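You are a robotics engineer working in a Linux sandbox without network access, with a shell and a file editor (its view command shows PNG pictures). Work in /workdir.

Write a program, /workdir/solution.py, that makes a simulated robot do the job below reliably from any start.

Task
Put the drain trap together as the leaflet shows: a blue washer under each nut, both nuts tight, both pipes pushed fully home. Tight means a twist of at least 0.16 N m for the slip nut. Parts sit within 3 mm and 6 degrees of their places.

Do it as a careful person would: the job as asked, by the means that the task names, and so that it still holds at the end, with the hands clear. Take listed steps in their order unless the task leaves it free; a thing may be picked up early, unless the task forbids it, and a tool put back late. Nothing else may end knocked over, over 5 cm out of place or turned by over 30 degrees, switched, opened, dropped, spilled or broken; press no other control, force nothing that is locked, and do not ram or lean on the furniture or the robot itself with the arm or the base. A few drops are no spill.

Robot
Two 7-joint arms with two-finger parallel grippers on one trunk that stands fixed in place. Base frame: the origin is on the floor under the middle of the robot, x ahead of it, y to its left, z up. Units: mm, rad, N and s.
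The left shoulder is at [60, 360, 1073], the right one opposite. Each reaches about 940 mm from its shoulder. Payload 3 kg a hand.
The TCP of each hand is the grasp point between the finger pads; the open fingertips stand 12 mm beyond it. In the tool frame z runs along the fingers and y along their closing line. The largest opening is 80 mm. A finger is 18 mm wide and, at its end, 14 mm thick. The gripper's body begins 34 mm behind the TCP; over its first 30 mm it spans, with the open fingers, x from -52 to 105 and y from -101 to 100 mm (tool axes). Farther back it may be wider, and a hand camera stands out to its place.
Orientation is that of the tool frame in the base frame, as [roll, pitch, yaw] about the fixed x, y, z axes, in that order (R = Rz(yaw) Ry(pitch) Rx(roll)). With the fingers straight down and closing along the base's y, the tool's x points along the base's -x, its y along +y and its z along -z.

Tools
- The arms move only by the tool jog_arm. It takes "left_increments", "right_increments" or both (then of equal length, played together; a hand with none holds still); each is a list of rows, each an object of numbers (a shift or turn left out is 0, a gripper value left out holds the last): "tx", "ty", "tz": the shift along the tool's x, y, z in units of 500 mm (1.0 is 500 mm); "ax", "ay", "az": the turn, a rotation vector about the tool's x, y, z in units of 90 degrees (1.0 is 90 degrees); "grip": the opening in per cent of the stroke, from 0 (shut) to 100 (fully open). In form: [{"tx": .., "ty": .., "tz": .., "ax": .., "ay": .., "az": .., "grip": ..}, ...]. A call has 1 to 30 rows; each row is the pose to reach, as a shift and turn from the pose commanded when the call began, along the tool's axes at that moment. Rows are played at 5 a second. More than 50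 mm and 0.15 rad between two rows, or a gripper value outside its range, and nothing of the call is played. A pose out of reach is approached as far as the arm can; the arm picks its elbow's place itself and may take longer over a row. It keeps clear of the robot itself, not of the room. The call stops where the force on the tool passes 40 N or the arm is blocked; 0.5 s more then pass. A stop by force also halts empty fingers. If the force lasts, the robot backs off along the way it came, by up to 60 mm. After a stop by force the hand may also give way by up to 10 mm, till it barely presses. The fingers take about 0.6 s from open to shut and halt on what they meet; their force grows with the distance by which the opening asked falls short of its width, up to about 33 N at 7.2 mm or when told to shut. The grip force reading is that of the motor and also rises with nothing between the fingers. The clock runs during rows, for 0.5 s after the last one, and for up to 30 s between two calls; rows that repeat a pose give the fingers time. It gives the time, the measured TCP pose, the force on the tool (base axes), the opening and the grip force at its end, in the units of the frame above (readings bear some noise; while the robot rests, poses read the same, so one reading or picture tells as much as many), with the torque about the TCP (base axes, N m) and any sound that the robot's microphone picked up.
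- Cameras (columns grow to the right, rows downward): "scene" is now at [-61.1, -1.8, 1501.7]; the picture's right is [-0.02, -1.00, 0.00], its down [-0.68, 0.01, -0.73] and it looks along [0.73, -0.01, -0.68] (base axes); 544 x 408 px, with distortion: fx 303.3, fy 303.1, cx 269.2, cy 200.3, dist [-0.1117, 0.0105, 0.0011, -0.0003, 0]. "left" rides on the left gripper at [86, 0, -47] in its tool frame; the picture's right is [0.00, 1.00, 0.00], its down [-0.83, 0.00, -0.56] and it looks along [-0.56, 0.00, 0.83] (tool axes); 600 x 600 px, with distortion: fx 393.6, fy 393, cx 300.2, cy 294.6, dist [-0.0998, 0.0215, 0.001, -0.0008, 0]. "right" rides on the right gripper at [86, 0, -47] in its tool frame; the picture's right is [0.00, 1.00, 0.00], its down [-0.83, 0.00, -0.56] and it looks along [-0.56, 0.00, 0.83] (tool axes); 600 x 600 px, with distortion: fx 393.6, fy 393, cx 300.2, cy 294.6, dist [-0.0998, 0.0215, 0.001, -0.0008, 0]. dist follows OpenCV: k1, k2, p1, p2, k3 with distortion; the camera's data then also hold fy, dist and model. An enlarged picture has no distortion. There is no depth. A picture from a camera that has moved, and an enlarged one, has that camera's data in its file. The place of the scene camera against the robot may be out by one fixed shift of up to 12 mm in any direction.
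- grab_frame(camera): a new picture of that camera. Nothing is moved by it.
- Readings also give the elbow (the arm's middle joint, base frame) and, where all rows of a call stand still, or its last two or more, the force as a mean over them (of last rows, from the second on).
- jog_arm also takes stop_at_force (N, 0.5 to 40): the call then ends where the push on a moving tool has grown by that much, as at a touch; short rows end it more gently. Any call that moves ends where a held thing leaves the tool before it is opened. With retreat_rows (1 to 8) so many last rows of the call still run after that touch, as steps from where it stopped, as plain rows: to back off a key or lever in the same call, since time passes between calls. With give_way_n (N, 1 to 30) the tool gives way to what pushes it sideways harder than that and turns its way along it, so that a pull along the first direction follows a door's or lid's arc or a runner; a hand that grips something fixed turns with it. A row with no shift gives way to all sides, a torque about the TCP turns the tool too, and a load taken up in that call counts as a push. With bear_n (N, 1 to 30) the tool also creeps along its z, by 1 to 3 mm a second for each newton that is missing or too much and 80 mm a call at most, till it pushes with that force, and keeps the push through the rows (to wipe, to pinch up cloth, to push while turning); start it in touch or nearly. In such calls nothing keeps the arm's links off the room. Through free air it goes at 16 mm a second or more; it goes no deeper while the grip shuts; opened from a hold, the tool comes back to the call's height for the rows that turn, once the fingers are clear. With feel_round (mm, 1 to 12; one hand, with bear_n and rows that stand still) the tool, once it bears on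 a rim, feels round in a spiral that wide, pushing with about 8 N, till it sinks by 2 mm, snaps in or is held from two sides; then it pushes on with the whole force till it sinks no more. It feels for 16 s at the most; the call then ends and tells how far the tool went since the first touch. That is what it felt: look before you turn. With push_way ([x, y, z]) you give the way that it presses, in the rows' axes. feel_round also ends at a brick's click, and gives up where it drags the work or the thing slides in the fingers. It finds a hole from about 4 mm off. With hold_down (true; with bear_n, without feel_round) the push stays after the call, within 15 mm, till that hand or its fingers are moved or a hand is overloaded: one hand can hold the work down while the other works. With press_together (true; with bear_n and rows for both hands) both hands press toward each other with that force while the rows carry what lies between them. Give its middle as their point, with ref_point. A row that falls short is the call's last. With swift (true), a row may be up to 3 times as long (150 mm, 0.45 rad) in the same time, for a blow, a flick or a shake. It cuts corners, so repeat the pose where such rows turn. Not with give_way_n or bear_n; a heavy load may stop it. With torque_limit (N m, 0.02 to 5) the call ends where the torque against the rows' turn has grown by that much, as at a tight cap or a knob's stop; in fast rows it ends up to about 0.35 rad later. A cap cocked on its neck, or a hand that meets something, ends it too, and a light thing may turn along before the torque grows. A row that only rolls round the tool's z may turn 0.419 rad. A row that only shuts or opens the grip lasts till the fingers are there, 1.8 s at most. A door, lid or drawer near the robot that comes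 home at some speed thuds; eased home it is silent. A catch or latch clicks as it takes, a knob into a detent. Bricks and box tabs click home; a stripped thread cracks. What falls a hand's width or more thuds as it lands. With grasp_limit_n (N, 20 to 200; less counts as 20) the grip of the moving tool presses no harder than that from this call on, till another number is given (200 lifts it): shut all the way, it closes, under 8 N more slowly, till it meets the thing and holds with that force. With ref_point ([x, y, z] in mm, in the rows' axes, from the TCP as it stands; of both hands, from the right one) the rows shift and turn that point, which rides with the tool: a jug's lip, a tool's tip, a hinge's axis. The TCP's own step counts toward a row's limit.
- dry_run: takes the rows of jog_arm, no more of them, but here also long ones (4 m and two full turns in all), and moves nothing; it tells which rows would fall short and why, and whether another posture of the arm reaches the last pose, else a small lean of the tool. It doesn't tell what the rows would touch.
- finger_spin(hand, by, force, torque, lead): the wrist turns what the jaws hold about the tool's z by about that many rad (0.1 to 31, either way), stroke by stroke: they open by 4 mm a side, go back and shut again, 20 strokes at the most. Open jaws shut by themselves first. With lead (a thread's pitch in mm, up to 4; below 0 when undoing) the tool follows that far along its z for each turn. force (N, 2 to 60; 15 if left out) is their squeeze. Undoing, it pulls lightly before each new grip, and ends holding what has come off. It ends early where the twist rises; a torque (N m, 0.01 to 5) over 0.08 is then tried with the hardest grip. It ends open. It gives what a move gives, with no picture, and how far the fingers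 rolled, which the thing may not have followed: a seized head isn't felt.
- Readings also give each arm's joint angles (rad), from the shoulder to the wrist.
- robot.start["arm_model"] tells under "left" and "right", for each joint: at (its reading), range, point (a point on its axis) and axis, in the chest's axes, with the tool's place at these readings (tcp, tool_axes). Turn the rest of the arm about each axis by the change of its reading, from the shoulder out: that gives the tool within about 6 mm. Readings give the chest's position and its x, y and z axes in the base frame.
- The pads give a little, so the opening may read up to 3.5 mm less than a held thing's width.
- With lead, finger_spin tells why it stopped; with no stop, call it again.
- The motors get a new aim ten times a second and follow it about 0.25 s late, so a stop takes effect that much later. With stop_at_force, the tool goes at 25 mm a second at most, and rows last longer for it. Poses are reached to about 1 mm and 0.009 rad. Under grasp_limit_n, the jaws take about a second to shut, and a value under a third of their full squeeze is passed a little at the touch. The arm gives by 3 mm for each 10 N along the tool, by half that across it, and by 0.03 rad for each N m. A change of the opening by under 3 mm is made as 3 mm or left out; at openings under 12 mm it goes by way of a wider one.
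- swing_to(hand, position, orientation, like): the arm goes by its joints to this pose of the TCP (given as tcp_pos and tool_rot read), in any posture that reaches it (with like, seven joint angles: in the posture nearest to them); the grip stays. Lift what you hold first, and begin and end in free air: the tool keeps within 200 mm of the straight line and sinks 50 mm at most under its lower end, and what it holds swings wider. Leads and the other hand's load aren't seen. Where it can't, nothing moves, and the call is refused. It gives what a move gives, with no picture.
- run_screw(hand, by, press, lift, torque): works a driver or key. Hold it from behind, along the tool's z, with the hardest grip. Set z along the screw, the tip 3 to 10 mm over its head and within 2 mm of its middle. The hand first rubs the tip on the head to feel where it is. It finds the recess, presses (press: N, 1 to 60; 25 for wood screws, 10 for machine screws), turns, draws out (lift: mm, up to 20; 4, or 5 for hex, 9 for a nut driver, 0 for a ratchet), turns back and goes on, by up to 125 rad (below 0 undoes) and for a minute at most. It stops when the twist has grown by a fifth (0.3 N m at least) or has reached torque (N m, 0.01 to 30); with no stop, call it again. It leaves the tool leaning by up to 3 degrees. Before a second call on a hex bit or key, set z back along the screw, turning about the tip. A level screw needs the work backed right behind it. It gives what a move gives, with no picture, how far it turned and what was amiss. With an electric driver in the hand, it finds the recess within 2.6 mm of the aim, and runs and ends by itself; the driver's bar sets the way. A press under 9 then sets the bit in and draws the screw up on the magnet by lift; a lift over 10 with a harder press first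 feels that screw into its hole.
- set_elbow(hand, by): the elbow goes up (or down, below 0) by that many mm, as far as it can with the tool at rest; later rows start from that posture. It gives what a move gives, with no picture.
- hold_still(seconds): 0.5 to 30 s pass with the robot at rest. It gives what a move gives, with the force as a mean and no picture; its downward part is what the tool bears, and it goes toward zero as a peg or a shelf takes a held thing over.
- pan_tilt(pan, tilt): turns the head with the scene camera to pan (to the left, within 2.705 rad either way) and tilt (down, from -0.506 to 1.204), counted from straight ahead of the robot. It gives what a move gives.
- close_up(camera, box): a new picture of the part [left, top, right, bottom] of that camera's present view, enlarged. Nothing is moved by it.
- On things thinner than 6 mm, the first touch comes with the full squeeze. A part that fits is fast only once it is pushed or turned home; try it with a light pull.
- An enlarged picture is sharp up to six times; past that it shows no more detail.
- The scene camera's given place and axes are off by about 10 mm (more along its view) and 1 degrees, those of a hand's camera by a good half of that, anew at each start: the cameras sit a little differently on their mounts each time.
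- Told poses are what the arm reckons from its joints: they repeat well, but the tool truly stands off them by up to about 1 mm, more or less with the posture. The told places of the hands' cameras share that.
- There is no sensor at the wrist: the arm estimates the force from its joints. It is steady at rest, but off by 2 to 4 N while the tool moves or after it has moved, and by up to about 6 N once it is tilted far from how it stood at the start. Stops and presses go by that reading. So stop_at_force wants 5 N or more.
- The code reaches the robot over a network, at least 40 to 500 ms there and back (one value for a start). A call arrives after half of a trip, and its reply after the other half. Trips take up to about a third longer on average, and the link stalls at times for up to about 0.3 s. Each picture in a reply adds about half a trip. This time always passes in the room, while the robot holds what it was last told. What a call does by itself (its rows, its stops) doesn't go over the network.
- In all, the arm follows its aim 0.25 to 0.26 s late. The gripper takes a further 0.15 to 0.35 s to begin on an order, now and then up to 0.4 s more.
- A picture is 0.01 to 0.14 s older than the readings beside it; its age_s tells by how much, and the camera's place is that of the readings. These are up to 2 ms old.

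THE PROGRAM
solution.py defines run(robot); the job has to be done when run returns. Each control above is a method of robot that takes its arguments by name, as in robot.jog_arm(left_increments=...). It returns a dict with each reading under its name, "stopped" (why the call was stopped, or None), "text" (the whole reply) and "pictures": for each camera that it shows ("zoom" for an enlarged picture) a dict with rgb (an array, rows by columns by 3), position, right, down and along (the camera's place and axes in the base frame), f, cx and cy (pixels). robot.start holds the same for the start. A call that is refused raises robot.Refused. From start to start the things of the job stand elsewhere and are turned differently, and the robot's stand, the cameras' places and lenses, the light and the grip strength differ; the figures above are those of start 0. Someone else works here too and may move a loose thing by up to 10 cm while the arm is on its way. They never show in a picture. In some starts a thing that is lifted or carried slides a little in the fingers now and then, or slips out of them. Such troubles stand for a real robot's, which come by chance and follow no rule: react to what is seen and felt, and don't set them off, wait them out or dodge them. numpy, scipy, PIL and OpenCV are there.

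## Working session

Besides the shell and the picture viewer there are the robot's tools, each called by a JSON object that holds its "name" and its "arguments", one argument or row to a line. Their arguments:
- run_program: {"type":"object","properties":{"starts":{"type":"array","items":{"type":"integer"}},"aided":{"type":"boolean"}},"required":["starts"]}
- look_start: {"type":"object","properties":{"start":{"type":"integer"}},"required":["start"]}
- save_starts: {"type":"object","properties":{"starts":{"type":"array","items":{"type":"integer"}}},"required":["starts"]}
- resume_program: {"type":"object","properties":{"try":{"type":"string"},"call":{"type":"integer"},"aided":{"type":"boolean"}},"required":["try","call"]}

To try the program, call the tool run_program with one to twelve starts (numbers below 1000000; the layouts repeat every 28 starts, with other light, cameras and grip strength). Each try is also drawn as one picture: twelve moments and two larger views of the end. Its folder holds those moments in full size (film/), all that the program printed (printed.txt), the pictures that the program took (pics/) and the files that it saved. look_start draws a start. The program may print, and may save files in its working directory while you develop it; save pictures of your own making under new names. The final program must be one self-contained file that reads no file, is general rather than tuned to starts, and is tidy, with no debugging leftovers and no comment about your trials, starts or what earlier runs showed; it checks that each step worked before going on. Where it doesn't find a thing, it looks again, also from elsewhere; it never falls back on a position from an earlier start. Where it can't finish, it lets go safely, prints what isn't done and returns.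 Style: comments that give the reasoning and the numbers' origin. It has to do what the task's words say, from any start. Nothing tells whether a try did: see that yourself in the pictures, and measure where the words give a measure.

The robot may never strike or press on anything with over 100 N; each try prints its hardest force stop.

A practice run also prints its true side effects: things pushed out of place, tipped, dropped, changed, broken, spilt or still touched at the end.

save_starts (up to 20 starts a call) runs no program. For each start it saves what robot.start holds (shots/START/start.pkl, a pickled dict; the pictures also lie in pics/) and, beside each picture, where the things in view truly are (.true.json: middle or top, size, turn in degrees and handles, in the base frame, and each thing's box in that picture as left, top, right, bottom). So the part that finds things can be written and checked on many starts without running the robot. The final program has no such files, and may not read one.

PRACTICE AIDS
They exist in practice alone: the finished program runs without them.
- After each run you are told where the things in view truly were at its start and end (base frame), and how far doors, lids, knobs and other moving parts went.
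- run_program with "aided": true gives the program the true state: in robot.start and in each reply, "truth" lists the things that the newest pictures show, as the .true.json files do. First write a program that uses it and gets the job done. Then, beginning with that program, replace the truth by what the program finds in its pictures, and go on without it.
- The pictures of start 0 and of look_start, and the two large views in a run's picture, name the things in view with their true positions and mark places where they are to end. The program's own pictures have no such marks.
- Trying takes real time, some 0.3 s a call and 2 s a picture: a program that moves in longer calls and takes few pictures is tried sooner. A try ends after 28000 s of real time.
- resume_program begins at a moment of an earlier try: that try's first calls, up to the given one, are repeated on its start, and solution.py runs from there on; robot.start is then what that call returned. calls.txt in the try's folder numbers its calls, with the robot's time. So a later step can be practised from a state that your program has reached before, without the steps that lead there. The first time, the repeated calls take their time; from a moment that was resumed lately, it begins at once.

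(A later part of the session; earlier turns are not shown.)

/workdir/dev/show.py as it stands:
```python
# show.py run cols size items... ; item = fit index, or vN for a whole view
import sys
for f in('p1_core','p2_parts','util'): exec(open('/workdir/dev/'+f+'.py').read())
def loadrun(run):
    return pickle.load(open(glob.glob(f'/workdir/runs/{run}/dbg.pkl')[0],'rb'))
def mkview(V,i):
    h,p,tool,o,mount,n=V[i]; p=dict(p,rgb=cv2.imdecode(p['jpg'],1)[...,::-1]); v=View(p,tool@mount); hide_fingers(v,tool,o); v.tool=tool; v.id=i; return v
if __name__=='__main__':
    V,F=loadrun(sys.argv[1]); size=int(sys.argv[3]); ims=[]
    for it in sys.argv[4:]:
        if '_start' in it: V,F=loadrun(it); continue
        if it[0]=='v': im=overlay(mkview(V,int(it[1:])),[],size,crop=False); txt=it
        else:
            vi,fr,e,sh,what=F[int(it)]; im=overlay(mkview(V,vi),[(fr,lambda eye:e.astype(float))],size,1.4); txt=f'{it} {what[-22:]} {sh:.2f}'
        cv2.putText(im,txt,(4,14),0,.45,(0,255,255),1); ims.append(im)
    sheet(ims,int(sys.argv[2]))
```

{"name": "run_program", "arguments": {
  "starts": [2,3,5,6,7,8,9,10,16,17,21,22],
  "aided": true
}}

```text
start 2: the program ran to its end; ended at 631 s after 278 calls; force stops 0; side effects: none; picture: runs/019_start2/film.png
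truly, at the start (base frame, mm): slip washer middle [668.0, 175.0, 770.0], turned -90.0 degrees; slip washer middle [668.0, -45.0, 770.0], turned -90.0 degrees; flanged tailpiece middle [839.0, 209.0, 812.0], turned 70.0 degrees; outlet elbow middle [813.0, -135.0, 815.0], turned -90.0 degrees; flange washer middle [879.0, 72.0, 764.0], turned 30.0 degrees; slip nut middle [624.0, 244.0, 768.0], turned 82.0 degrees; slip nut middle [737.0, -113.0, 768.0], turned -88.0 degrees; trap bend middle [793.0, 65.0, 832.0], turned -90.0 degrees; trap board middle [743.0, 65.0, 789.0], turned -90.0 degrees
truly, at the end (base frame, mm): flanged tailpiece middle [794.0, 110.0, 930.0], turned 25.0 degrees; outlet elbow middle [793.0, -20.0, 902.0], turned -90.0 degrees; flange washer middle [880.0, -118.0, 764.0], turned 23.0 degrees; slip nut middle [793.0, 20.0, 875.0], turned 41.0 degrees; slip nut middle [793.0, 110.0, 905.0], turned -111.0 degrees
no grasp reaches the red washer
no grasp reaches the red washer
no grasp reaches the red washer
no grasp reaches the red washer
no grasp reaches the red washer
no grasp reaches the red washer
no grasp reaches the red washer
Giving up: 7 attempts failed
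Not done: fit the red washer at the high mouth
Not done: align the outlet elbow at the low mouth

start 3: the program ran to its end; ended at 519 s after 256 calls; force stops 0; side effects: none; picture: runs/019_start3/film.png
truly, at the start (base frame, mm): slip washer middle [668.0, 125.0, 770.0], turned -90.0 degrees; slip washer middle [668.0, -95.0, 770.0], turned -90.0 degrees; flanged tailpiece middle [829.0, 264.0, 812.0], turned -7.0 degrees; outlet elbow middle [813.0, -185.0, 815.0], turned -90.0 degrees; flange washer middle [600.0, 47.0, 764.0], turned -31.0 degrees; slip nut middle [678.0, 225.0, 768.0], turned -90.0 degrees; slip nut middle [701.0, -187.0, 768.0], turned -77.0 degrees; trap bend middle [793.0, 15.0, 832.0], turned -90.0 degrees; trap board middle [743.0, 15.0, 789.0], turned -90.0 degrees
truly, at the end (base frame, mm): slip washer middle [793.0, 60.0, 907.0], turned -90.0 degrees; slip washer middle [793.0, -30.0, 877.0], turned -90.0 degrees; flanged tailpiece middle [794.0, 60.0, 930.0], turned -16.0 degrees; outlet elbow middle [793.0, -71.0, 902.0], turned -90.0 degrees; flange washer middle [793.0, 61.0, 982.0], turned -23.0 degrees; slip nut middle [793.0, 60.0, 905.0], turned -102.0 degrees; slip nut middle [793.0, -30.0, 875.0], turned -43.0 degrees
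The trap is together.

start 5: the program ran to its end; ended at 489 s after 245 calls; force stops 0; side effects: none; picture: runs/019_start5/film.png
truly, at the start (base frame, mm): slip washer middle [668.0, 175.0, 770.0], turned -90.0 degrees; slip washer middle [668.0, -45.0, 770.0], turned -90.0 degrees; flanged tailpiece middle [748.0, 211.0, 812.0], turned 96.0 degrees; outlet elbow middle [813.0, -135.0, 815.0], turned -90.0 degrees; flange washer middle [684.0, 74.0, 764.0], turned -147.0 degrees; slip nut middle [583.0, 166.0, 764.0], turned 111.0 degrees; slip nut middle [701.0, -142.0, 768.0], turned -81.0 degrees; trap bend middle [793.0, 65.0, 832.0], turned -90.0 degrees; trap board middle [743.0, 65.0, 789.0], turned -90.0 degrees
truly, at the end (base frame, mm): slip washer middle [793.0, 110.0, 907.0], turned -94.0 degrees; slip washer middle [793.0, 20.0, 877.0], turned -107.0 degrees; flanged tailpiece middle [793.0, 110.0, 930.0], turned 94.0 degrees; outlet elbow middle [794.0, -20.0, 902.0], turned -90.0 degrees; flange washer middle [793.0, 111.0, 982.0], turned -141.0 degrees; slip nut middle [793.0, 111.0, 905.0], turned 137.0 degrees; slip nut middle [793.0, 21.0, 875.0], turned -89.0 degrees
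The trap is together.

start 6: the program ran to its end; ended at 567 s after 261 calls; force stops 0; side effects: none; picture: runs/019_start6/film.png
truly, at the start (base frame, mm): slip washer middle [668.0, 25.0, 770.0], turned -90.0 degrees; slip washer middle [668.0, -195.0, 770.0], turned -90.0 degrees; flanged tailpiece middle [767.0, 212.0, 794.0], turned 89.0 degrees; outlet elbow middle [813.0, -285.0, 815.0], turned -90.0 degrees; flange washer middle [885.0, -260.0, 764.0], turned -25.0 degrees; slip nut middle [582.0, -108.0, 763.0], turned -107.0 degrees; slip nut middle [742.0, -299.0, 768.0], turned -23.0 degrees
truly, at the end (base frame, mm): flanged tailpiece middle [794.0, -40.0, 930.0], turned 75.0 degrees; outlet elbow middle [794.0, -170.0, 902.0], turned -90.0 degrees; flange washer middle [885.0, -260.0, 764.0], turned -25.0 degrees; slip nut middle [793.0, -130.0, 875.0], turned -108.0 degrees; slip nut middle [793.0, -40.0, 905.0], turned -14.0 degrees
no grasp reaches the red washer
no grasp reaches the red washer
no grasp reaches the red washer
no grasp reaches the red washer
no grasp reaches the red washer
no grasp reaches the red washer
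no grasp reaches the red washer
Giving up: 7 attempts failed
Not done: fit the red washer at the high mouth
Not done: align the outlet elbow at the low mouth

start 7: the program ran to its end; ended at 483 s after 246 calls; force stops 0; side effects: none; picture: runs/019_start7/film.png
truly, at the start (base frame, mm): slip washer middle [668.0, 175.0, 770.0], turned -90.0 degrees; slip washer middle [668.0, -45.0, 770.0], turned -90.0 degrees; flanged tailpiece middle [852.0, 272.0, 812.0], turned 83.0 degrees; outlet elbow middle [813.0, -135.0, 815.0], turned -90.0 degrees; flange washer middle [580.0, 140.0, 755.0], turned 79.0 degrees; slip nut middle [678.0, 275.0, 768.0], turned -90.0 degrees; slip nut middle [689.0, 29.0, 768.0], turned 169.0 degrees
truly, at the end (base frame, mm): slip washer middle [793.0, 20.0, 877.0], turned -124.0 degrees; slip washer middle [793.0, 110.0, 907.0], turned -142.0 degrees; flanged tailpiece middle [793.0, 111.0, 930.0], turned 75.0 degrees; outlet elbow middle [793.0, -20.0, 902.0], turned -90.0 degrees; flange washer middle [794.0, 111.0, 982.0], turned -125.0 degrees; slip nut middle [793.0, 20.0, 875.0], turned -131.0 degrees; slip nut middle [793.0, 110.0, 905.0], turned 167.0 degrees
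The trap is together.

start 8: the program ran to its end; ended at 459 s after 227 calls; force stops 0; side effects: none; picture: runs/019_start8/film.png
truly, at the start (base frame, mm): slip washer middle [668.0, 225.0, 770.0], turned -90.0 degrees; slip washer middle [668.0, 5.0, 770.0], turned -90.0 degrees; flanged tailpiece middle [755.0, 314.0, 812.0], turned 119.0 degrees; outlet elbow middle [813.0, -85.0, 815.0], turned -90.0 degrees; flange washer middle [654.0, 82.0, 764.0], turned -123.0 degrees; slip nut middle [582.0, 251.0, 763.0], turned 68.0 degrees; slip nut middle [745.0, -87.0, 768.0], turned 75.0 degrees; trap bend middle [793.0, 115.0, 832.0], turned -90.0 degrees; trap board middle [743.0, 115.0, 789.0], turned -90.0 degrees
truly, at the end (base frame, mm): slip washer middle [793.0, 161.0, 907.0], turned -104.0 degrees; slip washer middle [793.0, 70.0, 877.0], turned -97.0 degrees; flanged tailpiece middle [793.0, 160.0, 930.0], turned 107.0 degrees; outlet elbow middle [793.0, 30.0, 902.0], turned -90.0 degrees; flange washer middle [794.0, 160.0, 982.0], turned -118.0 degrees; slip nut middle [793.0, 70.0, 875.0], turned 61.0 degrees; slip nut middle [793.0, 160.0, 905.0], turned 66.0 degrees
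The trap is together.

start 9: the program ran to its end; ended at 865 s after 411 calls; force stops 0; side effects: none; picture: runs/019_start9/film.png
truly, at the start (base frame, mm): slip washer middle [668.0, 75.0, 770.0], turned -90.0 degrees; slip washer middle [668.0, -145.0, 770.0], turned -90.0 degrees; flanged tailpiece middle [736.0, 87.0, 812.0], turned -176.0 degrees; outlet elbow middle [813.0, -235.0, 815.0], turned -90.0 degrees; flange washer middle [695.0, -11.0, 764.0], turned -169.0 degrees; slip nut middle [600.0, 114.0, 768.0], turned -178.0 degrees; slip nut middle [744.0, -197.0, 768.0], turned 14.0 degrees; trap bend middle [793.0, -35.0, 832.0], turned -90.0 degrees; trap board middle [743.0, -35.0, 789.0], turned -90.0 degrees
truly, at the end (base frame, mm): slip washer middle [794.0, 9.0, 907.0], turned -91.0 degrees; slip washer middle [793.0, -80.0, 877.0], turned -77.0 degrees; flanged tailpiece middle [644.0, -81.0, 779.0], turned 108.0 degrees; outlet elbow middle [813.0, -235.0, 815.0], turned -90.0 degrees; flange washer middle [695.0, -11.0, 764.0], turned -169.0 degrees; slip nut middle [793.0, -80.0, 875.0], turned -169.0 degrees; slip nut middle [794.0, 10.0, 905.0], turned 38.0 degrees
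no grasp reaches the slip nut
the tailpiece did not stay at the high mouth
the right hand fell short of its aim
the high mouth does not look as it should
the high mouth does not look as it should
the high mouth does not look as it should
the high mouth does not look as it should
the high mouth does not look as it should
Giving up: 7 attempts failed
Not done: fit the tailpiece at the high mouth
Not done: fit the outlet elbow at the low mouth
Not done: fit the red washer at the high mouth
Not done: align the outlet elbow at the low mouth

start 10: the program ran to its end; ended at 914 s after 361 calls; force stops 0; side effects: none; picture: runs/019_start10/film.png
truly, at the start (base frame, mm): slip washer middle [668.0, 125.0, 770.0], turned -90.0 degrees; slip washer middle [668.0, -95.0, 770.0], turned -90.0 degrees; flanged tailpiece middle [796.0, 343.0, 761.0], turned 169.0 degrees; outlet elbow middle [813.0, -185.0, 815.0], turned -90.0 degrees; flange washer middle [602.0, -186.0, 764.0], turned -23.0 degrees; slip nut middle [584.0, 130.0, 764.0], turned -87.0 degrees; slip nut middle [678.0, -195.0, 768.0], turned -90.0 degrees; trap bend middle [793.0, 15.0, 832.0], turned -90.0 degrees; trap board middle [743.0, 15.0, 789.0], turned -90.0 degrees
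truly, at the end (base frame, mm): slip washer middle [794.0, 60.0, 907.0], turned -91.0 degrees; slip washer middle [793.0, -29.0, 877.0], turned -88.0 degrees; flanged tailpiece middle [801.0, 346.0, 761.0], turned 169.0 degrees; outlet elbow middle [813.0, -185.0, 815.0], turned -90.0 degrees; flange washer middle [602.0, -186.0, 764.0], turned -23.0 degrees; slip nut middle [794.0, 60.0, 905.0], turned -60.0 degrees; slip nut middle [793.0, -30.0, 875.0], turned -65.0 degrees
the high mouth does not look as it should
the high mouth does not look as it should
the high mouth does not look as it should
the high mouth does not look as it should
the high mouth does not look as it should
the high mouth does not look as it should
the high mouth does not look as it should
Giving up: 7 attempts failed
Not done: fit the tailpiece at the high mouth
Not done: fit the outlet elbow at the low mouth
Not done: fit the red washer at the high mouth
Not done: align the outlet elbow at the low mouth

start 16: the program ran to its end; ended at 491 s after 234 calls; force stops 0; side effects: none; picture: runs/019_start16/film.png
truly, at the start (base frame, mm): slip washer middle [668.0, 25.0, 770.0], turned -90.0 degrees; slip washer middle [668.0, -195.0, 770.0], turned -90.0 degrees; flanged tailpiece middle [741.0, 252.0, 761.0], turned 175.0 degrees; outlet elbow middle [813.0, -285.0, 815.0], turned -90.0 degrees; flange washer middle [645.0, 94.0, 764.0], turned -155.0 degrees; slip nut middle [581.0, 6.0, 763.0], turned 20.0 degrees; slip nut middle [706.0, -290.0, 768.0], turned -4.0 degrees; trap bend middle [793.0, -85.0, 832.0], turned -90.0 degrees; trap board middle [743.0, -85.0, 789.0], turned -90.0 degrees
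truly, at the end (base frame, mm): slip washer middle [794.0, -40.0, 907.0], turned -53.0 degrees; slip washer middle [793.0, -130.0, 877.0], turned -73.0 degrees; flanged tailpiece middle [794.0, -40.0, 930.0], turned 7.0 degrees; outlet elbow middle [793.0, -170.0, 902.0], turned -90.0 degrees; flange washer middle [794.0, -40.0, 982.0], turned -159.0 degrees; slip nut middle [793.0, -40.0, 905.0], turned -5.0 degrees; slip nut middle [793.0, -130.0, 875.0], turned 30.0 degrees
The trap is together.

start 17: the program ran to its end; ended at 583 s after 251 calls; force stops 0; side effects: none; picture: runs/019_start17/film.png
truly, at the start (base frame, mm): slip washer middle [668.0, 125.0, 770.0], turned -90.0 degrees; slip washer middle [668.0, -95.0, 770.0], turned -90.0 degrees; flanged tailpiece middle [794.0, 303.0, 794.0], turned 106.0 degrees; outlet elbow middle [813.0, -185.0, 815.0], turned -90.0 degrees; flange washer middle [578.0, -110.0, 754.0], turned -52.0 degrees; slip nut middle [582.0, 225.0, 763.0], turned -67.0 degrees; slip nut middle [730.0, -198.0, 768.0], turned 124.0 degrees; trap bend middle [793.0, 15.0, 832.0], turned -90.0 degrees
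truly, at the end (base frame, mm): slip washer middle [794.0, 60.0, 907.0], turned -90.0 degrees; slip washer middle [793.0, -30.0, 877.0], turned -90.0 degrees; flanged tailpiece middle [793.0, 60.0, 930.0], turned 90.0 degrees; outlet elbow middle [793.0, -70.0, 902.0], turned -90.0 degrees; flange washer middle [793.0, 61.0, 982.0], turned 97.0 degrees; slip nut middle [793.0, 60.0, 905.0], turned -35.0 degrees; slip nut middle [793.0, -30.0, 875.0], turned 147.0 degrees
the slip nut is no longer where it was seen
The trap is together.

start 21: the program ran to its end; ended at 672 s after 304 calls; force stops 0; side effects: none; picture: runs/019_start21/film.png
truly, at the start (base frame, mm): slip washer middle [668.0, 125.0, 770.0], turned -90.0 degrees; slip washer middle [668.0, -95.0, 770.0], turned -90.0 degrees; flanged tailpiece middle [792.0, 303.0, 794.0], turned -34.0 degrees; outlet elbow middle [813.0, -185.0, 815.0], turned -90.0 degrees; flange washer middle [600.0, 221.0, 764.0], turned 73.0 degrees; slip nut middle [882.0, 103.0, 768.0], turned 98.0 degrees; slip nut middle [747.0, -159.0, 768.0], turned -5.0 degrees; trap bend middle [793.0, 15.0, 832.0], turned -90.0 degrees
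truly, at the end (base frame, mm): slip washer middle [794.0, -31.0, 877.0], turned -113.0 degrees; slip washer middle [794.0, 60.0, 907.0], turned -79.0 degrees; flanged tailpiece middle [794.0, 59.0, 930.0], turned -47.0 degrees; outlet elbow middle [794.0, -71.0, 902.0], turned -90.0 degrees; flange washer middle [794.0, 60.0, 982.0], turned 71.0 degrees; slip nut middle [793.0, 60.0, 905.0], turned 78.0 degrees; slip nut middle [793.0, -30.0, 875.0], turned 22.0 degrees
no grasp reaches the blue washer
The trap is together.

start 22: the program ran to its end; ended at 515 s after 251 calls; force stops 0; side effects: none; picture: runs/019_start22/film.png
truly, at the start (base frame, mm): slip washer middle [668.0, 25.0, 770.0], turned -90.0 degrees; slip washer middle [668.0, -195.0, 770.0], turned -90.0 degrees; flanged tailpiece middle [768.0, 83.0, 812.0], turned 79.0 degrees; outlet elbow middle [813.0, -285.0, 815.0], turned -90.0 degrees; flange washer middle [579.0, -109.0, 754.0], turned -54.0 degrees; slip nut middle [602.0, 129.0, 768.0], turned 165.0 degrees; slip nut middle [741.0, -222.0, 768.0], turned 12.0 degrees; trap bend middle [793.0, -85.0, 832.0], turned -90.0 degrees; trap board middle [743.0, -85.0, 789.0], turned -90.0 degrees
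truly, at the end (base frame, mm): slip washer middle [794.0, -39.0, 907.0], turned -97.0 degrees; slip washer middle [793.0, -130.0, 877.0], turned -70.0 degrees; flanged tailpiece middle [794.0, -39.0, 930.0], turned 69.0 degrees; outlet elbow middle [794.0, -170.0, 902.0], turned -89.0 degrees; flange washer middle [794.0, -40.0, 982.0], turned -179.0 degrees; slip nut middle [793.0, -130.0, 875.0], turned 165.0 degrees; slip nut middle [793.0, -40.0, 905.0], turned 19.0 degrees
the tailpiece can't be fitted the way it is held
The trap is together.
```

```bash
cd /workdir; for s in 2 3 9 10; do tail -n1 runs/019_start$s/log.txt; done; cat > dev/lg.sh <<'E'
#!/bin/sh
# lg.sh run from to : compact log
awk "/$2/,/$3/" /workdir/runs/$1/log.txt | sed -e 's/ T \[[^]]*\]//' -e 's/_attempt2\///; s/attempt\///' -e "s/{'stop_at_force': \([0-9.]*\)}/s\1/" -e 's/stopped in row //' -e 's/  */ /g' | cut -c1-${4:-170}
E
chmod +x dev/lg.sh; grep -h "cannot follow" runs/019_start*/log.txt | cut -c1-250 | sort | uniq -c | head -20; dev/lg.sh 019_start9 "STEP.*fit tailpiece" "should" | head -90
```

```text
END real 859 cpu 115
END real 738 cpu 67
END real 1100 cpu 179
END real 1051 cpu 164
      1    cannot follow left [668.   -94.95 780.88] y-5 t10 slack 69 left hand would fall short: row 4, 5, 6 (row 4: the arm would meet the other arm; short by 59.0 mm and 0.017 rad; another posture of the arm reaches the last pose)
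      1    cannot follow left [668.   -95.03 780.88] y5 t10 slack 66 left hand would fall short: row 4, 5, 6 (row 4: the arm would meet the other arm; short by 63.0 mm and 0.017 rad; another posture of the arm reaches the last pose)
      1    cannot follow left [668.01 -94.87 780.88] y-15 t10 slack 72 left hand would fall short: row 4, 5, 6 (row 4: the arm would meet the other arm; short by 55.0 mm and 0.017 rad; another posture of the arm reaches the last pose)
      1    cannot follow left [668.01 -95.12 780.88] y15 t10 slack 62 left hand would fall short: row 4, 5, 6 (row 4: the arm would meet the other arm; short by 68.0 mm and 0.035 rad; another posture of the arm reaches the last pose)
      1    cannot follow left [668.04 -94.79 780.88] y-25 t10 slack 73 left hand would fall short: row 4, 5, 6 (row 4: the arm would meet the other arm; short by 51.0 mm and 0.035 rad; another posture of the arm reaches the last pose)
      1    cannot follow left [668.04 -95.2  780.88] y25 t10 slack 57 left hand would fall short: row 4, 5, 6 (row 4: the arm would meet the other arm; short by 74.0 mm and 0.052 rad; another posture of the arm reaches the last pose)
      1    cannot follow left [668.08 -94.71 780.88] y-35 t10 slack 74 left hand would fall short: row 4, 5, 6 (row 4: the arm would meet the other arm; short by 50.0 mm and 0.035 rad; no clear posture reaches the last pose from here; it does with the tool t
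      1    cannot follow left [668.09 -95.27 780.88] y35 t10 slack 51 left hand would fall short: row 4, 5, 6 (row 4: the arm would meet the other arm; short by 79.0 mm and 0.07 rad; another posture of the arm reaches the last pose)
      2    cannot follow left [668.13 -94.96 780.47] y-5 t5 slack 56 left hand would fall short: row 4, 5, 6 (row 4: the arm would meet the other arm; short by 71.0 mm and 0.0 rad; no clear posture reaches the last pose from here; it does with the tool turne
      2    cannot follow left [668.13 -95.02 780.47] y5 t5 slack 54 left hand would fall short: row 4, 5, 6 (row 4: the arm would meet the other arm; short by 74.0 mm and 0.0 rad; no clear posture reaches the last pose from here; it does with the tool turned
      2    cannot follow left [668.14 -94.9  780.47] y-15 t5 slack 58 left hand would fall short: row 4, 5, 6 (row 4: the arm would meet the other arm; short by 70.0 mm and 0.035 rad; no clear posture reaches the last pose from here; it does with the tool tu
      1    cannot follow left [668.14 -95.08 780.47] y15 t5 slack 52 left hand would fall short: row 4, 5, 6 (row 4: the arm would meet the other arm; short by 75.0 mm and 0.035 rad; no clear posture reaches the last pose from here; it does with the tool tur
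      2    cannot follow left [668.16 -94.84 780.47] y-25 t5 slack 58 left hand would fall short: row 4, 5, 6 (row 4: the arm would meet the other arm; short by 68.0 mm and 0.052 rad; no clear posture reaches the last pose from here; it does with the tool tu
      1    cannot follow left [668.16 -95.14 780.47] y25 t5 slack 50 left hand would fall short: row 4, 5, 6 (row 4: the arm would meet the other arm; short by 78.0 mm and 0.052 rad; no clear posture reaches the last pose from here; it does with the tool tur
      2    cannot follow left [668.19 -94.79 780.47] y-35 t5 slack 59 left hand would fall short: row 4, 5, 6 (row 4: the arm would meet the other arm; short by 67.0 mm and 0.052 rad; no clear posture reaches the last pose from here; it does with the tool tu
      1    cannot follow left [668.19 -95.19 780.47] y35 t5 slack 47 left hand would fall short: row 4, 5, 6 (row 4: the arm would meet the other arm; short by 80.0 mm and 0.07 rad; no clear posture reaches the last pose from here; it does with the tool turn
      1    cannot follow left [668.23 -95.24 780.47] y45 t5 slack 44 left hand would fall short: row 4, 5, 6 (row 4: the arm would meet the other arm; short by 83.0 mm and 0.105 rad; no clear posture reaches the last pose from here; it does with the tool tur
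      1    cannot follow left [668.57 -94.65 780.47] y-105 t5 slack 48 left hand would fall short: row 4, 5, 6 (row 4: the arm would meet the other arm; short by 71.0 mm and 0.209 rad; no clear posture reaches the last pose from here; it does with the tool t
      1    cannot follow left [668.63 -94.67 780.47] y-115 t5 slack 45 left hand would fall short: row 4, 5, 6 (row 4: the arm would meet the other arm; short by 72.0 mm and 0.244 rad; no clear posture reaches the last pose from here; it does with the tool t
      1    cannot follow left [668.68 -94.7  780.47] y-125 t5 slack 42 left hand would fall short: row 4, 5, 6 (row 4: the arm would meet the other arm; short by 75.0 mm and 0.262 rad; no clear posture reaches the last pose from here; it does with the tool t
STEP 214 fit tailpiece high real 706
 216 438.2 pick/travel/park/move r [461.0, -430.5, 1113.5] y0.2 t0.2 F [1.8, 0.5, 0.8] E [-4.1, -342.1, 1392.9] o 80.0 0.1 
 217 443.0 fit/pick/travel/move l [734.0, 86.1, 902.0] y-18.7 t20.3 F [-0.1, 0.8, -0.6] E [297.1, 284.0, 1285.0] o 54.0 0.0 
 fit 58 view 46 tailpiece [734.96 86.47 757.44] d [-0.08 -0.5 -0.95] axis [0.12 0.01] yaw 1.2 share 0.89
 219 444.8 fit/pick/move l [734.0, 87.0, 868.4] y-18.7 t20.3 F [-0.5, 1.0, 0.5] E [308.1, 280.0, 1269.0] o 54.0 0.0 
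 fit 59 view 47 tailpiece [735.17 86.76 757.2 ] d [ 0.1 0.28 -0.24] axis [ 0.08 -0.01] yaw 1.2 share 0.95
 221 446.8 fit/pick/feel l s7.0 [733.9, 86.5, 848.8] y-18.7 t20.3 F [-0.6, -0.1, 3.5] E [314.9, 276.1, 1258.8] o 54.0 0.1 
 222 448.0 fit/pick/grip l [733.9, 86.5, 849.0] y-18.7 t20.3 F [-1.0, -0.2, 2.6] E [314.9, 276.1, 1258.8] o 37.5 34.4 
 TRUE flanged tailpiece [736.0, 86.0, 812.0] yaw -176.0 tilt 0 [758.0, 866.0]
 223 449.6 fit/pick/rise/move l [734.4, 87.0, 898.6] y-18.7 t20.3 F [-0.7, 0.3, -1.2] E [297.8, 284.2, 1283.0] o 37.5 34.2 
 TRUE flanged tailpiece [736.0, 87.0, 861.0] yaw -176.0 tilt 0 [807.0, 916.0]
 fit 60 view 48 tailpiece [735.52 86.06 806.63] d [-0.22 -1.19 -0.16] axis [0.02 0.28] yaw 1.2 share 0.97
 fit 61 view 48 tailpiece [735.52 86.07 806.65] d [-0.22 -1.18 -0.15] axis [-0.04 0.29] yaw 1.2 share 0.99
 225 454.6 fit/lower/travel/move l [791.1, 11.4, 1047.1] y-29.4 t20.4 F [-0.9, 1.6, -1.7] E [310.1, 266.0, 1261.0] o 37.5 33.7 
 TRUE flanged tailpiece [799.0, 7.0, 1005.0] yaw 173.0 tilt 8 [947.0, 1063.0]
 fit 62 view 49 tailpiece [793.4 10.46 953.8 ] d [ 1.17 0.2 -1.35] axis [ 0.39 -0.97] yaw -9.5 share 0.26
 fit 63 view 49 tailpiece [805.41 2.52 950.56] d [13.18 -7.75 -4.6 ] axis [-7.11 4.48] yaw -9.3 share 0.95
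 fit 64 view 49 mouth+blue_washer+slip_nut [793.06 9.68 905.47] d [ 0.34 0.12 -0.34] axis [0. 0.] yaw 0.2 share 0.62
 227 456.4 fit/lower/move l [791.5, 10.9, 1031.3] y-29.8 t12.1 F [0.0, 1.2, 0.2] E [327.9, 251.0, 1225.3] o 37.5 33.6 
 TRUE flanged tailpiece [794.0, 10.0, 988.0] yaw 173.0 tilt 0 [934.0, 1042.0]
 fit 65 view 50 tailpiece [793.53 9.4 933.32] d [-0.18 0.06 -0.02] axis [0.06 0.19] yaw -9.8 share 0.94
 fit 66 view 50 tailpiece [793.53 9.4 933.32] d [-0.18 0.06 -0.02] axis [0.06 0.19] yaw -9.8 share 0.94
 fit 67 view 50 mouth+blue_washer+slip_nut [793.25 9.96 905.7 ] d [0.19 0.29 0.24] axis [0. 0.] yaw 0.2 share 0.61
 229 458.4 fit/lower/move l [791.3, 10.7, 1016.0] y-29.8 t12.1 F [-1.4, 0.2, 2.4] E [329.0, 252.1, 1223.9] o 37.5 33.7 
 TRUE flanged tailpiece [794.0, 10.0, 973.0] yaw 173.0 tilt 0 [919.0, 1027.0]
 fit 68 view 51 tailpiece [793.22 9.06 918.02] d [-0.02 0.03 0. ] axis [0.11 0.27] yaw -9.9 share 0.95
 fit 69 view 51 tailpiece [793.22 9.06 918.02] d [-0.02 0.03 0. ] axis [0.11 0.27] yaw -9.9 share 0.95
 231 460.0 fit/lower/move l [791.0, 10.8, 1013.9] y-29.8 t12.1 F [-0.6, 1.4, 2.1] E [329.0, 252.1, 1223.9] o 37.5 34.8 
 TRUE flanged tailpiece [794.0, 10.0, 971.0] yaw 173.0 tilt 0 [917.0, 1025.0]
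 232 465.9 fit/lower/feel l s11.0 [791.4, 11.6, 972.9] y-29.8 t12.1 F [-0.9, 0.3, 2.7] E [332.9, 251.9, 1216.2] o 37.5 34.1 STOP 27 (left hand): the force on the tool cha
 TRUE flanged tailpiece [794.0, 10.0, 930.0] yaw 173.0 tilt 0 [876.0, 984.0]
 233 467.1 fit/release/grip l [791.4, 11.5, 972.7] y-29.8 t12.1 F [-1.3, 0.2, 1.5] E [332.9, 251.9, 1216.2] o 51.4 0.2 
 TRUE slip washer [793.0, -79.0, 878.0] yaw -77.0 tilt 1 [873.0, 882.0]
 TRUE flanged tailpiece [795.0, 13.0, 931.0] yaw 173.0 tilt 4 [875.0, 987.0]
 TRUE slip nut [794.0, 11.0, 905.0] yaw 38.0 tilt 1 [894.0, 915.0]
 234 468.6 fit/release/rise/move l [791.2, 10.8, 1022.5] y-29.8 t12.1 F [0.8, 0.5, -0.3] E [327.9, 251.1, 1223.9] o 51.4 0.1 
 TRUE slip washer [794.0, 12.0, 907.0] yaw -91.0 tilt 1 [902.0, 911.0]
 TRUE slip washer [793.0, -78.0, 878.0] yaw -77.0 tilt 1 [873.0, 882.0]
 TRUE flanged tailpiece [799.0, 17.0, 968.0] yaw 175.0 tilt 15 [908.0, 1028.0]
 TRUE slip nut [793.0, -79.0, 876.0] yaw -169.0 tilt 1 [865.0, 886.0]
 fit 70 view 52 tailpiece [790.03 11.23 871.63] d [-3.39 1.1 -3.29] axis [0.25 0.37] yaw -9.8 share 0.13
PRINT the tailpiece did not stay at the high mouth
 236 469.8 let_go/grip l [791.3, 10.8, 1022.4] y-29.8 t12.1 F [0.7, 0.5, -0.3] E [327.9, 251.1, 1223.9] o 61.6 0.1 
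 TRUE flanged tailpiece [797.0, 15.0, 968.0] yaw 174.0 tilt 18 [907.0, 1029.0]
 237 471.4 let_go/rise/move l [791.1, 11.3, 1072.2] y-29.8 t12.1 F [-0.1, 1.1, -0.5] E [327.1, 248.0, 1224.0] o 61.5 0.0 ['heard: thud']
 TRUE flanged tailpiece [646.0, -91.0, 779.0] yaw 112.0 tilt 88 [749.0, 809.0]
 238 474.8 survey/travel/move l [621.5, 164.8, 1136.9] y-14.9 t0.4 F [-0.9, -0.7, 0.6] E [170.0, 326.9, 1379.0] o 79.5 0.0 
 240 478.2 survey/travel/move r [623.6, -234.9, 1137.5] y15.1 t0.4 F [-1.1, -1.8, 0.4] E [157.2, -342.0, 1384.0] o 80.0 0.0 
 242 481.5 survey/travel/move r [763.2, -325.7, 1097.1] y69.9 t0.3 F [-0.4, 0.6, 0.5] E [285.0, -371.1, 1308.9] o 80.0 0.0 
 244 484.9 survey/travel/move l [761.2, 254.6, 1097.4] y-70.1 t0.5 F [-0.2, -0.2, 1.1] E [287.1, 341.1, 1307.0] o 79.5 0.1 
find_parts [53, 54, 55, 56] 10s
 red washer [694.33 -10.66 764.53] [ 0.01 -0. 1. ]
 outlet elbow [ 812.54 -227.29 826.3 ] [-0. -0.05 1. ]
 tailpiece [645.36 -91.03 778.45] [0.96 0.29 0.03]
 247 500.6 pick/travel/park/move l [460.1, 429.4, 1112.3] y0.2 t0.2 F [0.3, -0.4, -0.3] E [-6.1, 345.9, 1392.2] o 79.5 0.0 
 248 504.9 fit/pick/travel/move r [679.6, -87.8, 832.7] y18.2 t12.4 F [-1.5, -2.5, 0.3] E [329.0, -286.9, 1242.8] o 54.0 0.0 
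 fit 71 view 57 tailpiece [ 594.09 -106.71 777.4 ] d [0.37 0.03 0.7 ] axis [54.84 16.52] yaw 106.5 share 0.95
 250 506.6 fit/pick/move r [679.8, -84.3, 802.8] y17.7 t12.4 F [0.1, -1.4, 1.7] E [338.1, -283.0, 1226.1] o 54.0 0.1 
 fit 72 view 58 tailpiece [ 594.02 -106.54 777.17] d [-0.07 0.17 -0.23] axis [54.85 16.47] yaw 106.4 share 0.97
 252 508.6 fit/pick/feel r s7.0 [678.8, -81.6, 783.0] y17.7 t12.4 F [-0.5, -1.5, 1.0] E [343.0, -280.0, 1214.9] o 54.0 0.0 
 253 509.8 fit/pick/grip r [678.8, -81.6, 783.0] y17.7 t12.4 F [-0.6, -1.5, 1.3] E [343.0, -280.0, 1214.9] o 36.8 33.7 
 TRUE flanged tailpiece [646.0, -91.0, 778.0] yaw 111.0 tilt 88 [749.0, 808.0]
 254 511.4 fit/pick/rise/move r [681.6, -88.8, 832.5] y17.7 t12.4 F [0.6, -1.4, -1.5] E [329.9, -287.0, 1241.8] o 36.8 34.0 
 TRUE flanged tailpiece [649.0, -99.0, 828.0] yaw 111.0 tilt 88 [798.0, 857.0]
 fit 73 view 59 tailpiece [ 596.89 -113.66 826.22] d [ 0.07 0.08 -0.45] axis [54.86 16.47] yaw 106.4 share 0.97
 fit 74 view 59 tailpiece [ 596.89 -113.66 826.22] d [ 0.07 0.08 -0.45] axis [54.86 16.47] yaw 106.4 share 0.97
 256 519.8 fit/lower/travel/move r [790.4, 7.5, 1042.6] y30.6 t79.9 F [0.0, -2.4, 1.6] E [241.0, -163.0, 1261.1] o 36.8 34.1 
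 TRUE flanged tailpiece [792.0, 8.0, 1008.0] yaw -179.0 tilt 3 [953.0, 1064.0]
 fit 75 view 60 tailpiece [788.99 6.83 954.46] d [-4.29 -2.76 0.3 ] axis [3.1 1.69] yaw 100.6 share 0.78
 fit 76 view 60 tailpiece [788.44 6.44 954.23] d [-4.85 -3.15 0.07] axis [3.96 2.21] yaw 100.6 share 0.75
 fit 77 view 60 mouth+blue_washer+slip_nut [788.25 4.96 903.7 ] d [-5. -5. -2.] axis [0. 0.] yaw 0.2 share 0.00
 258 522.1 fit/lower/move r [790.8, 6.7, 1038.0] y30.4 t80.9 F [-0.2, -1.8, 0.8] E [215.0, -115.1, 1223.0] o 36.8 33.7 ['right hand out of reach, approached as far as the
```

```bash
cd /workdir/dev; python3 show.py 019_start9 3 500 v51 v52 v60; ./lg.sh 019_start10 "STEP.*fit tailpiece" "should" | head -40;  ./lg.sh 019_start16 "STEP.*fit tailpiece" "SEAT" | grep -v TRUE | head -40
```

```text
STEP 166 fit tailpiece high real 630
 168 419.5 fit/pick/travel/move l [791.4, 378.6, 814.6] y84.2 t20.2 F [-0.8, -1.6, 1.9] E [348.1, 420.0, 1213.8] o 53.8 0.1 
 fit 58 view 42 tailpiece [792.76 289.83 759.48] d [ 0.18 0.62 -0.51] axis [ 4.25 57.12] yaw 175.8 share 1.00
 170 421.6 fit/pick/move l [795.3, 379.4, 785.1] y84.2 t20.2 F [-0.1, -1.2, 2.1] E [357.9, 420.2, 1193.0] o 53.8 0.1 
 fit 59 view 43 tailpiece [792.55 290.1 759.08] d [-0.2 0.27 -0.4 ] axis [ 4.24 57.12] yaw 175.8 share 0.96
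 172 423.9 fit/pick/feel l s7.0 [798.8, 378.0, 764.3] y84.2 t20.2 F [-2.4, 0.0, 1.3] E [364.2, 418.9, 1177.0] o 53.8 0.1 
 173 425.4 fit/pick/grip l [798.8, 378.1, 764.3] y83.9 t20.2 F [-1.6, 1.2, 3.7] E [364.1, 419.9, 1176.0] o 37.0 29.1 
 TRUE flanged tailpiece [796.0, 343.0, 760.0] yaw 170.0 tilt 88 [731.0, 789.0]
 174 427.2 fit/pick/rise/move l [790.6, 379.0, 814.0] y83.8 t20.2 F [-0.8, -1.9, 1.3] E [348.1, 419.2, 1214.2] o 37.0 29.4 
 TRUE flanged tailpiece [788.0, 344.0, 810.0] yaw 169.0 tilt 88 [781.0, 839.0]
 fit 60 view 44 tailpiece [784.4 290.74 808.14] d [ 0.23 -0.28 -0.64] axis [ 4.34 57.1 ] yaw 175.7 share 1.00
 fit 61 view 44 tailpiece [784.4 290.74 808.13] d [ 0.23 -0.27 -0.66] axis [ 4.34 57.1 ] yaw 175.7 share 1.00
 176 435.1 fit/lower/travel/move l [790.0, 61.0, 1043.0] y-19.9 t70.0 F [1.0, -0.1, -0.2] E [294.9, 256.0, 1275.1] o 37.0 28.7 
 TRUE flanged tailpiece [793.0, 60.0, 1008.0] yaw 4.0 tilt 0 [954.0, 1062.0]
 TRUE flanged tailpiece [792.0, 60.0, 1008.0] yaw 4.0 tilt 0 [954.0, 1062.0]
 fit 62 view 45 tailpiece [793.1 59.47 954.36] d [ 0.21 0.03 -0.03] axis [-0.01 0.23] yaw 80.0 share 0.90
 fit 63 view 45 tailpiece [793.1 59.47 954.36] d [ 0.21 0.03 -0.03] axis [-0.01 0.23] yaw 80.0 share 0.90
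 fit 64 view 45 mouth+blue_washer+slip_nut [788.07 55.2 903.91] d [-5. -5. -2.] axis [0. 0.] yaw 0.1 share 0.00
 178 437.1 fit/lower/move l [789.6, 61.5, 1023.1] y-20.1 t69.8 F [0.0, -1.1, -1.2] E [302.0, 253.1, 1265.0] o 37.0 29.1 
 TRUE flanged tailpiece [792.0, 60.0, 988.0] yaw 4.0 tilt 0 [934.0, 1042.0]
 fit 65 view 46 tailpiece [792.71 60.79 934.42] d [ 0.08 -0.01 -0.03] axis [-0.04 -0.26] yaw 80.2 share 0.92
 fit 66 view 46 tailpiece [792.7 60.79 934.42] d [ 0.08 -0. -0.03] axis [-0.03 -0.26] yaw 80.2 share 0.92
 fit 67 view 46 mouth+blue_washer+slip_nut [793.07 61.2 907.91] d [0. 1. 2.] axis [0. 0.] yaw 0.1 share 0.00
PRINT the high mouth does not look as it should
STEP 167 fit tailpiece high real 584
 169 377.7 pick/travel/park/move r [459.7, -430.1, 1111.8] y-0.1 t0.2 F [-0.5, 0.4, 0.3] E [-6.0, -342.0, 1392.0] o 80.1 0.1 
 170 383.4 fit/pick/travel/move l [737.4, 288.4, 814.9] y85.9 t48.3 F [0.5, 0.5, 1.1] E [347.9, 385.9, 1224.8] o 54.0 0.1 
 fit 58 view 42 tailpiece [739.88 196.87 759.12] d [ 0.52 0.11 -1.24] axis [ 1.81 57.23] yaw 178.0 share 0.99
 172 385.2 fit/pick/move l [740.7, 287.3, 783.6] y86.0 t48.3 F [1.3, 0.4, 1.1] E [357.9, 387.2, 1203.0] o 54.0 0.0 
 fit 59 view 43 tailpiece [740.04 196.84 759.08] d [ 0.16 -0.03 -0.03] axis [ 1.7 57.23] yaw 178.1 share 0.97
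 174 387.0 fit/pick/feel l s7.0 [742.6, 287.2, 764.9] y85.9 t47.7 F [0.3, 1.3, 1.6] E [364.1, 387.2, 1190.1] o 54.0 0.0 
 175 388.2 fit/pick/grip l [742.7, 287.3, 765.0] y85.9 t47.7 F [0.5, 1.1, 2.0] E [364.1, 387.2, 1190.1] o 37.0 29.5 
 176 389.8 fit/pick/rise/move l [739.0, 287.4, 814.2] y85.8 t47.7 F [0.7, 0.0, -1.2] E [347.9, 386.1, 1224.1] o 37.0 28.7 
 fit 60 view 44 tailpiece [736.06 197.01 807.78] d [-0.1 0.07 -0.5 ] axis [ 1.97 57.22] yaw 177.8 share 1.00
 fit 61 view 44 tailpiece [736.06 197.02 807.79] d [-0.1 0.07 -0.5 ] axis [ 1.98 57.22] yaw 177.8 share 1.00
 178 397.6 fit/lower/travel/move l [788.7, -39.7, 1042.9] y-29.7 t40.1 F [-0.8, 1.7, 1.5] E [282.9, 227.0, 1272.1] o 37.0 28.9 
 fit 62 view 45 tailpiece [791.45 -40.84 952.28] d [ 0.15 -0.1 -0. ] axis [-0.01 -0.27] yaw 60.2 share 0.88
 fit 63 view 45 tailpiece [791.45 -40.84 952.28] d [ 0.15 -0.1 -0. ] axis [-0.01 -0.27] yaw 60.2 share 0.88
 fit 64 view 45 mouth+blue_washer+slip_nut [793.52 -40.39 906.03] d [ 1.02 -0.3 0.63] axis [0. 0.] yaw 0.0 share 0.74
 180 399.6 fit/lower/move l [791.0, -39.1, 1025.3] y-29.7 t40.1 F [-0.5, 1.6, 0.6] E [288.0, 224.9, 1264.1] o 37.0 28.5 
 fit 65 view 46 tailpiece [793.65 -40.21 934.72] d [-0.11 0.04 0.04] axis [ 0.06 -0.3 ] yaw 60.2 share 0.91
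 fit 66 view 46 tailpiece [793.65 -40.21 934.72] d [-0.11 0.04 0.04] axis [ 0.06 -0.3 ] yaw 60.2 share 0.91
 fit 67 view 46 mouth+blue_washer+slip_nut [793.16 -40.6 906.33] d [-0.36 -0.21 0.3 ] axis [0. 0.] yaw 0.0 share 0.72
 182 401.4 fit/lower/move l [791.0, -39.0, 1009.9] y-29.7 t40.1 F [0.2, 1.8, 3.0] E [290.9, 224.1, 1258.9] o 37.0 28.6 
 fit 68 view 47 tailpiece [793.53 -40.05 919.37] d [-0.12 0.06 0.05] axis [ 0.18 -0.37] yaw 60.2 share 0.88
 fit 69 view 47 tailpiece [796.21 -41.48 916.95] d [ 2.56 -1.38 -2.37] axis [-1. 0.41] yaw 60.2 share 0.82
 184 402.9 fit/lower/move l [790.7, -38.9, 1006.8] y-29.7 t40.1 F [-1.0, 1.3, 1.7] E [292.0, 224.1, 1258.0] o 37.0 29.3 
 185 408.8 fit/lower/feel l s11.0 [790.8, -37.8, 965.9] y-29.9 t40.6 F [-1.6, -0.2, 2.0] E [301.9, 220.9, 1242.0] o 37.0 29.2 STOP 26 (left hand): the force on the tool c
 186 409.9 fit/release/grip l [790.5, -38.7, 965.8] y-29.8 t40.6 F [-0.9, 1.3, 0.7] E [302.0, 220.1, 1242.0] o 52.1 0.1 
 187 411.5 fit/release/rise/move l [790.6, -38.7, 1015.4] y-29.8 t40.6 F [0.4, 0.9, 1.2] E [290.9, 225.9, 1262.0] o 52.1 0.1 
 fit 70 view 48 tailpiece [793.48 -39.67 875.04] d [-0.41 -0.16 -0.36] axis [-0.01 0.58] yaw 60.0 share 0.91
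SEAT True tailpiece high [-0.93 0.32 -0.89] tilt 0.6
```

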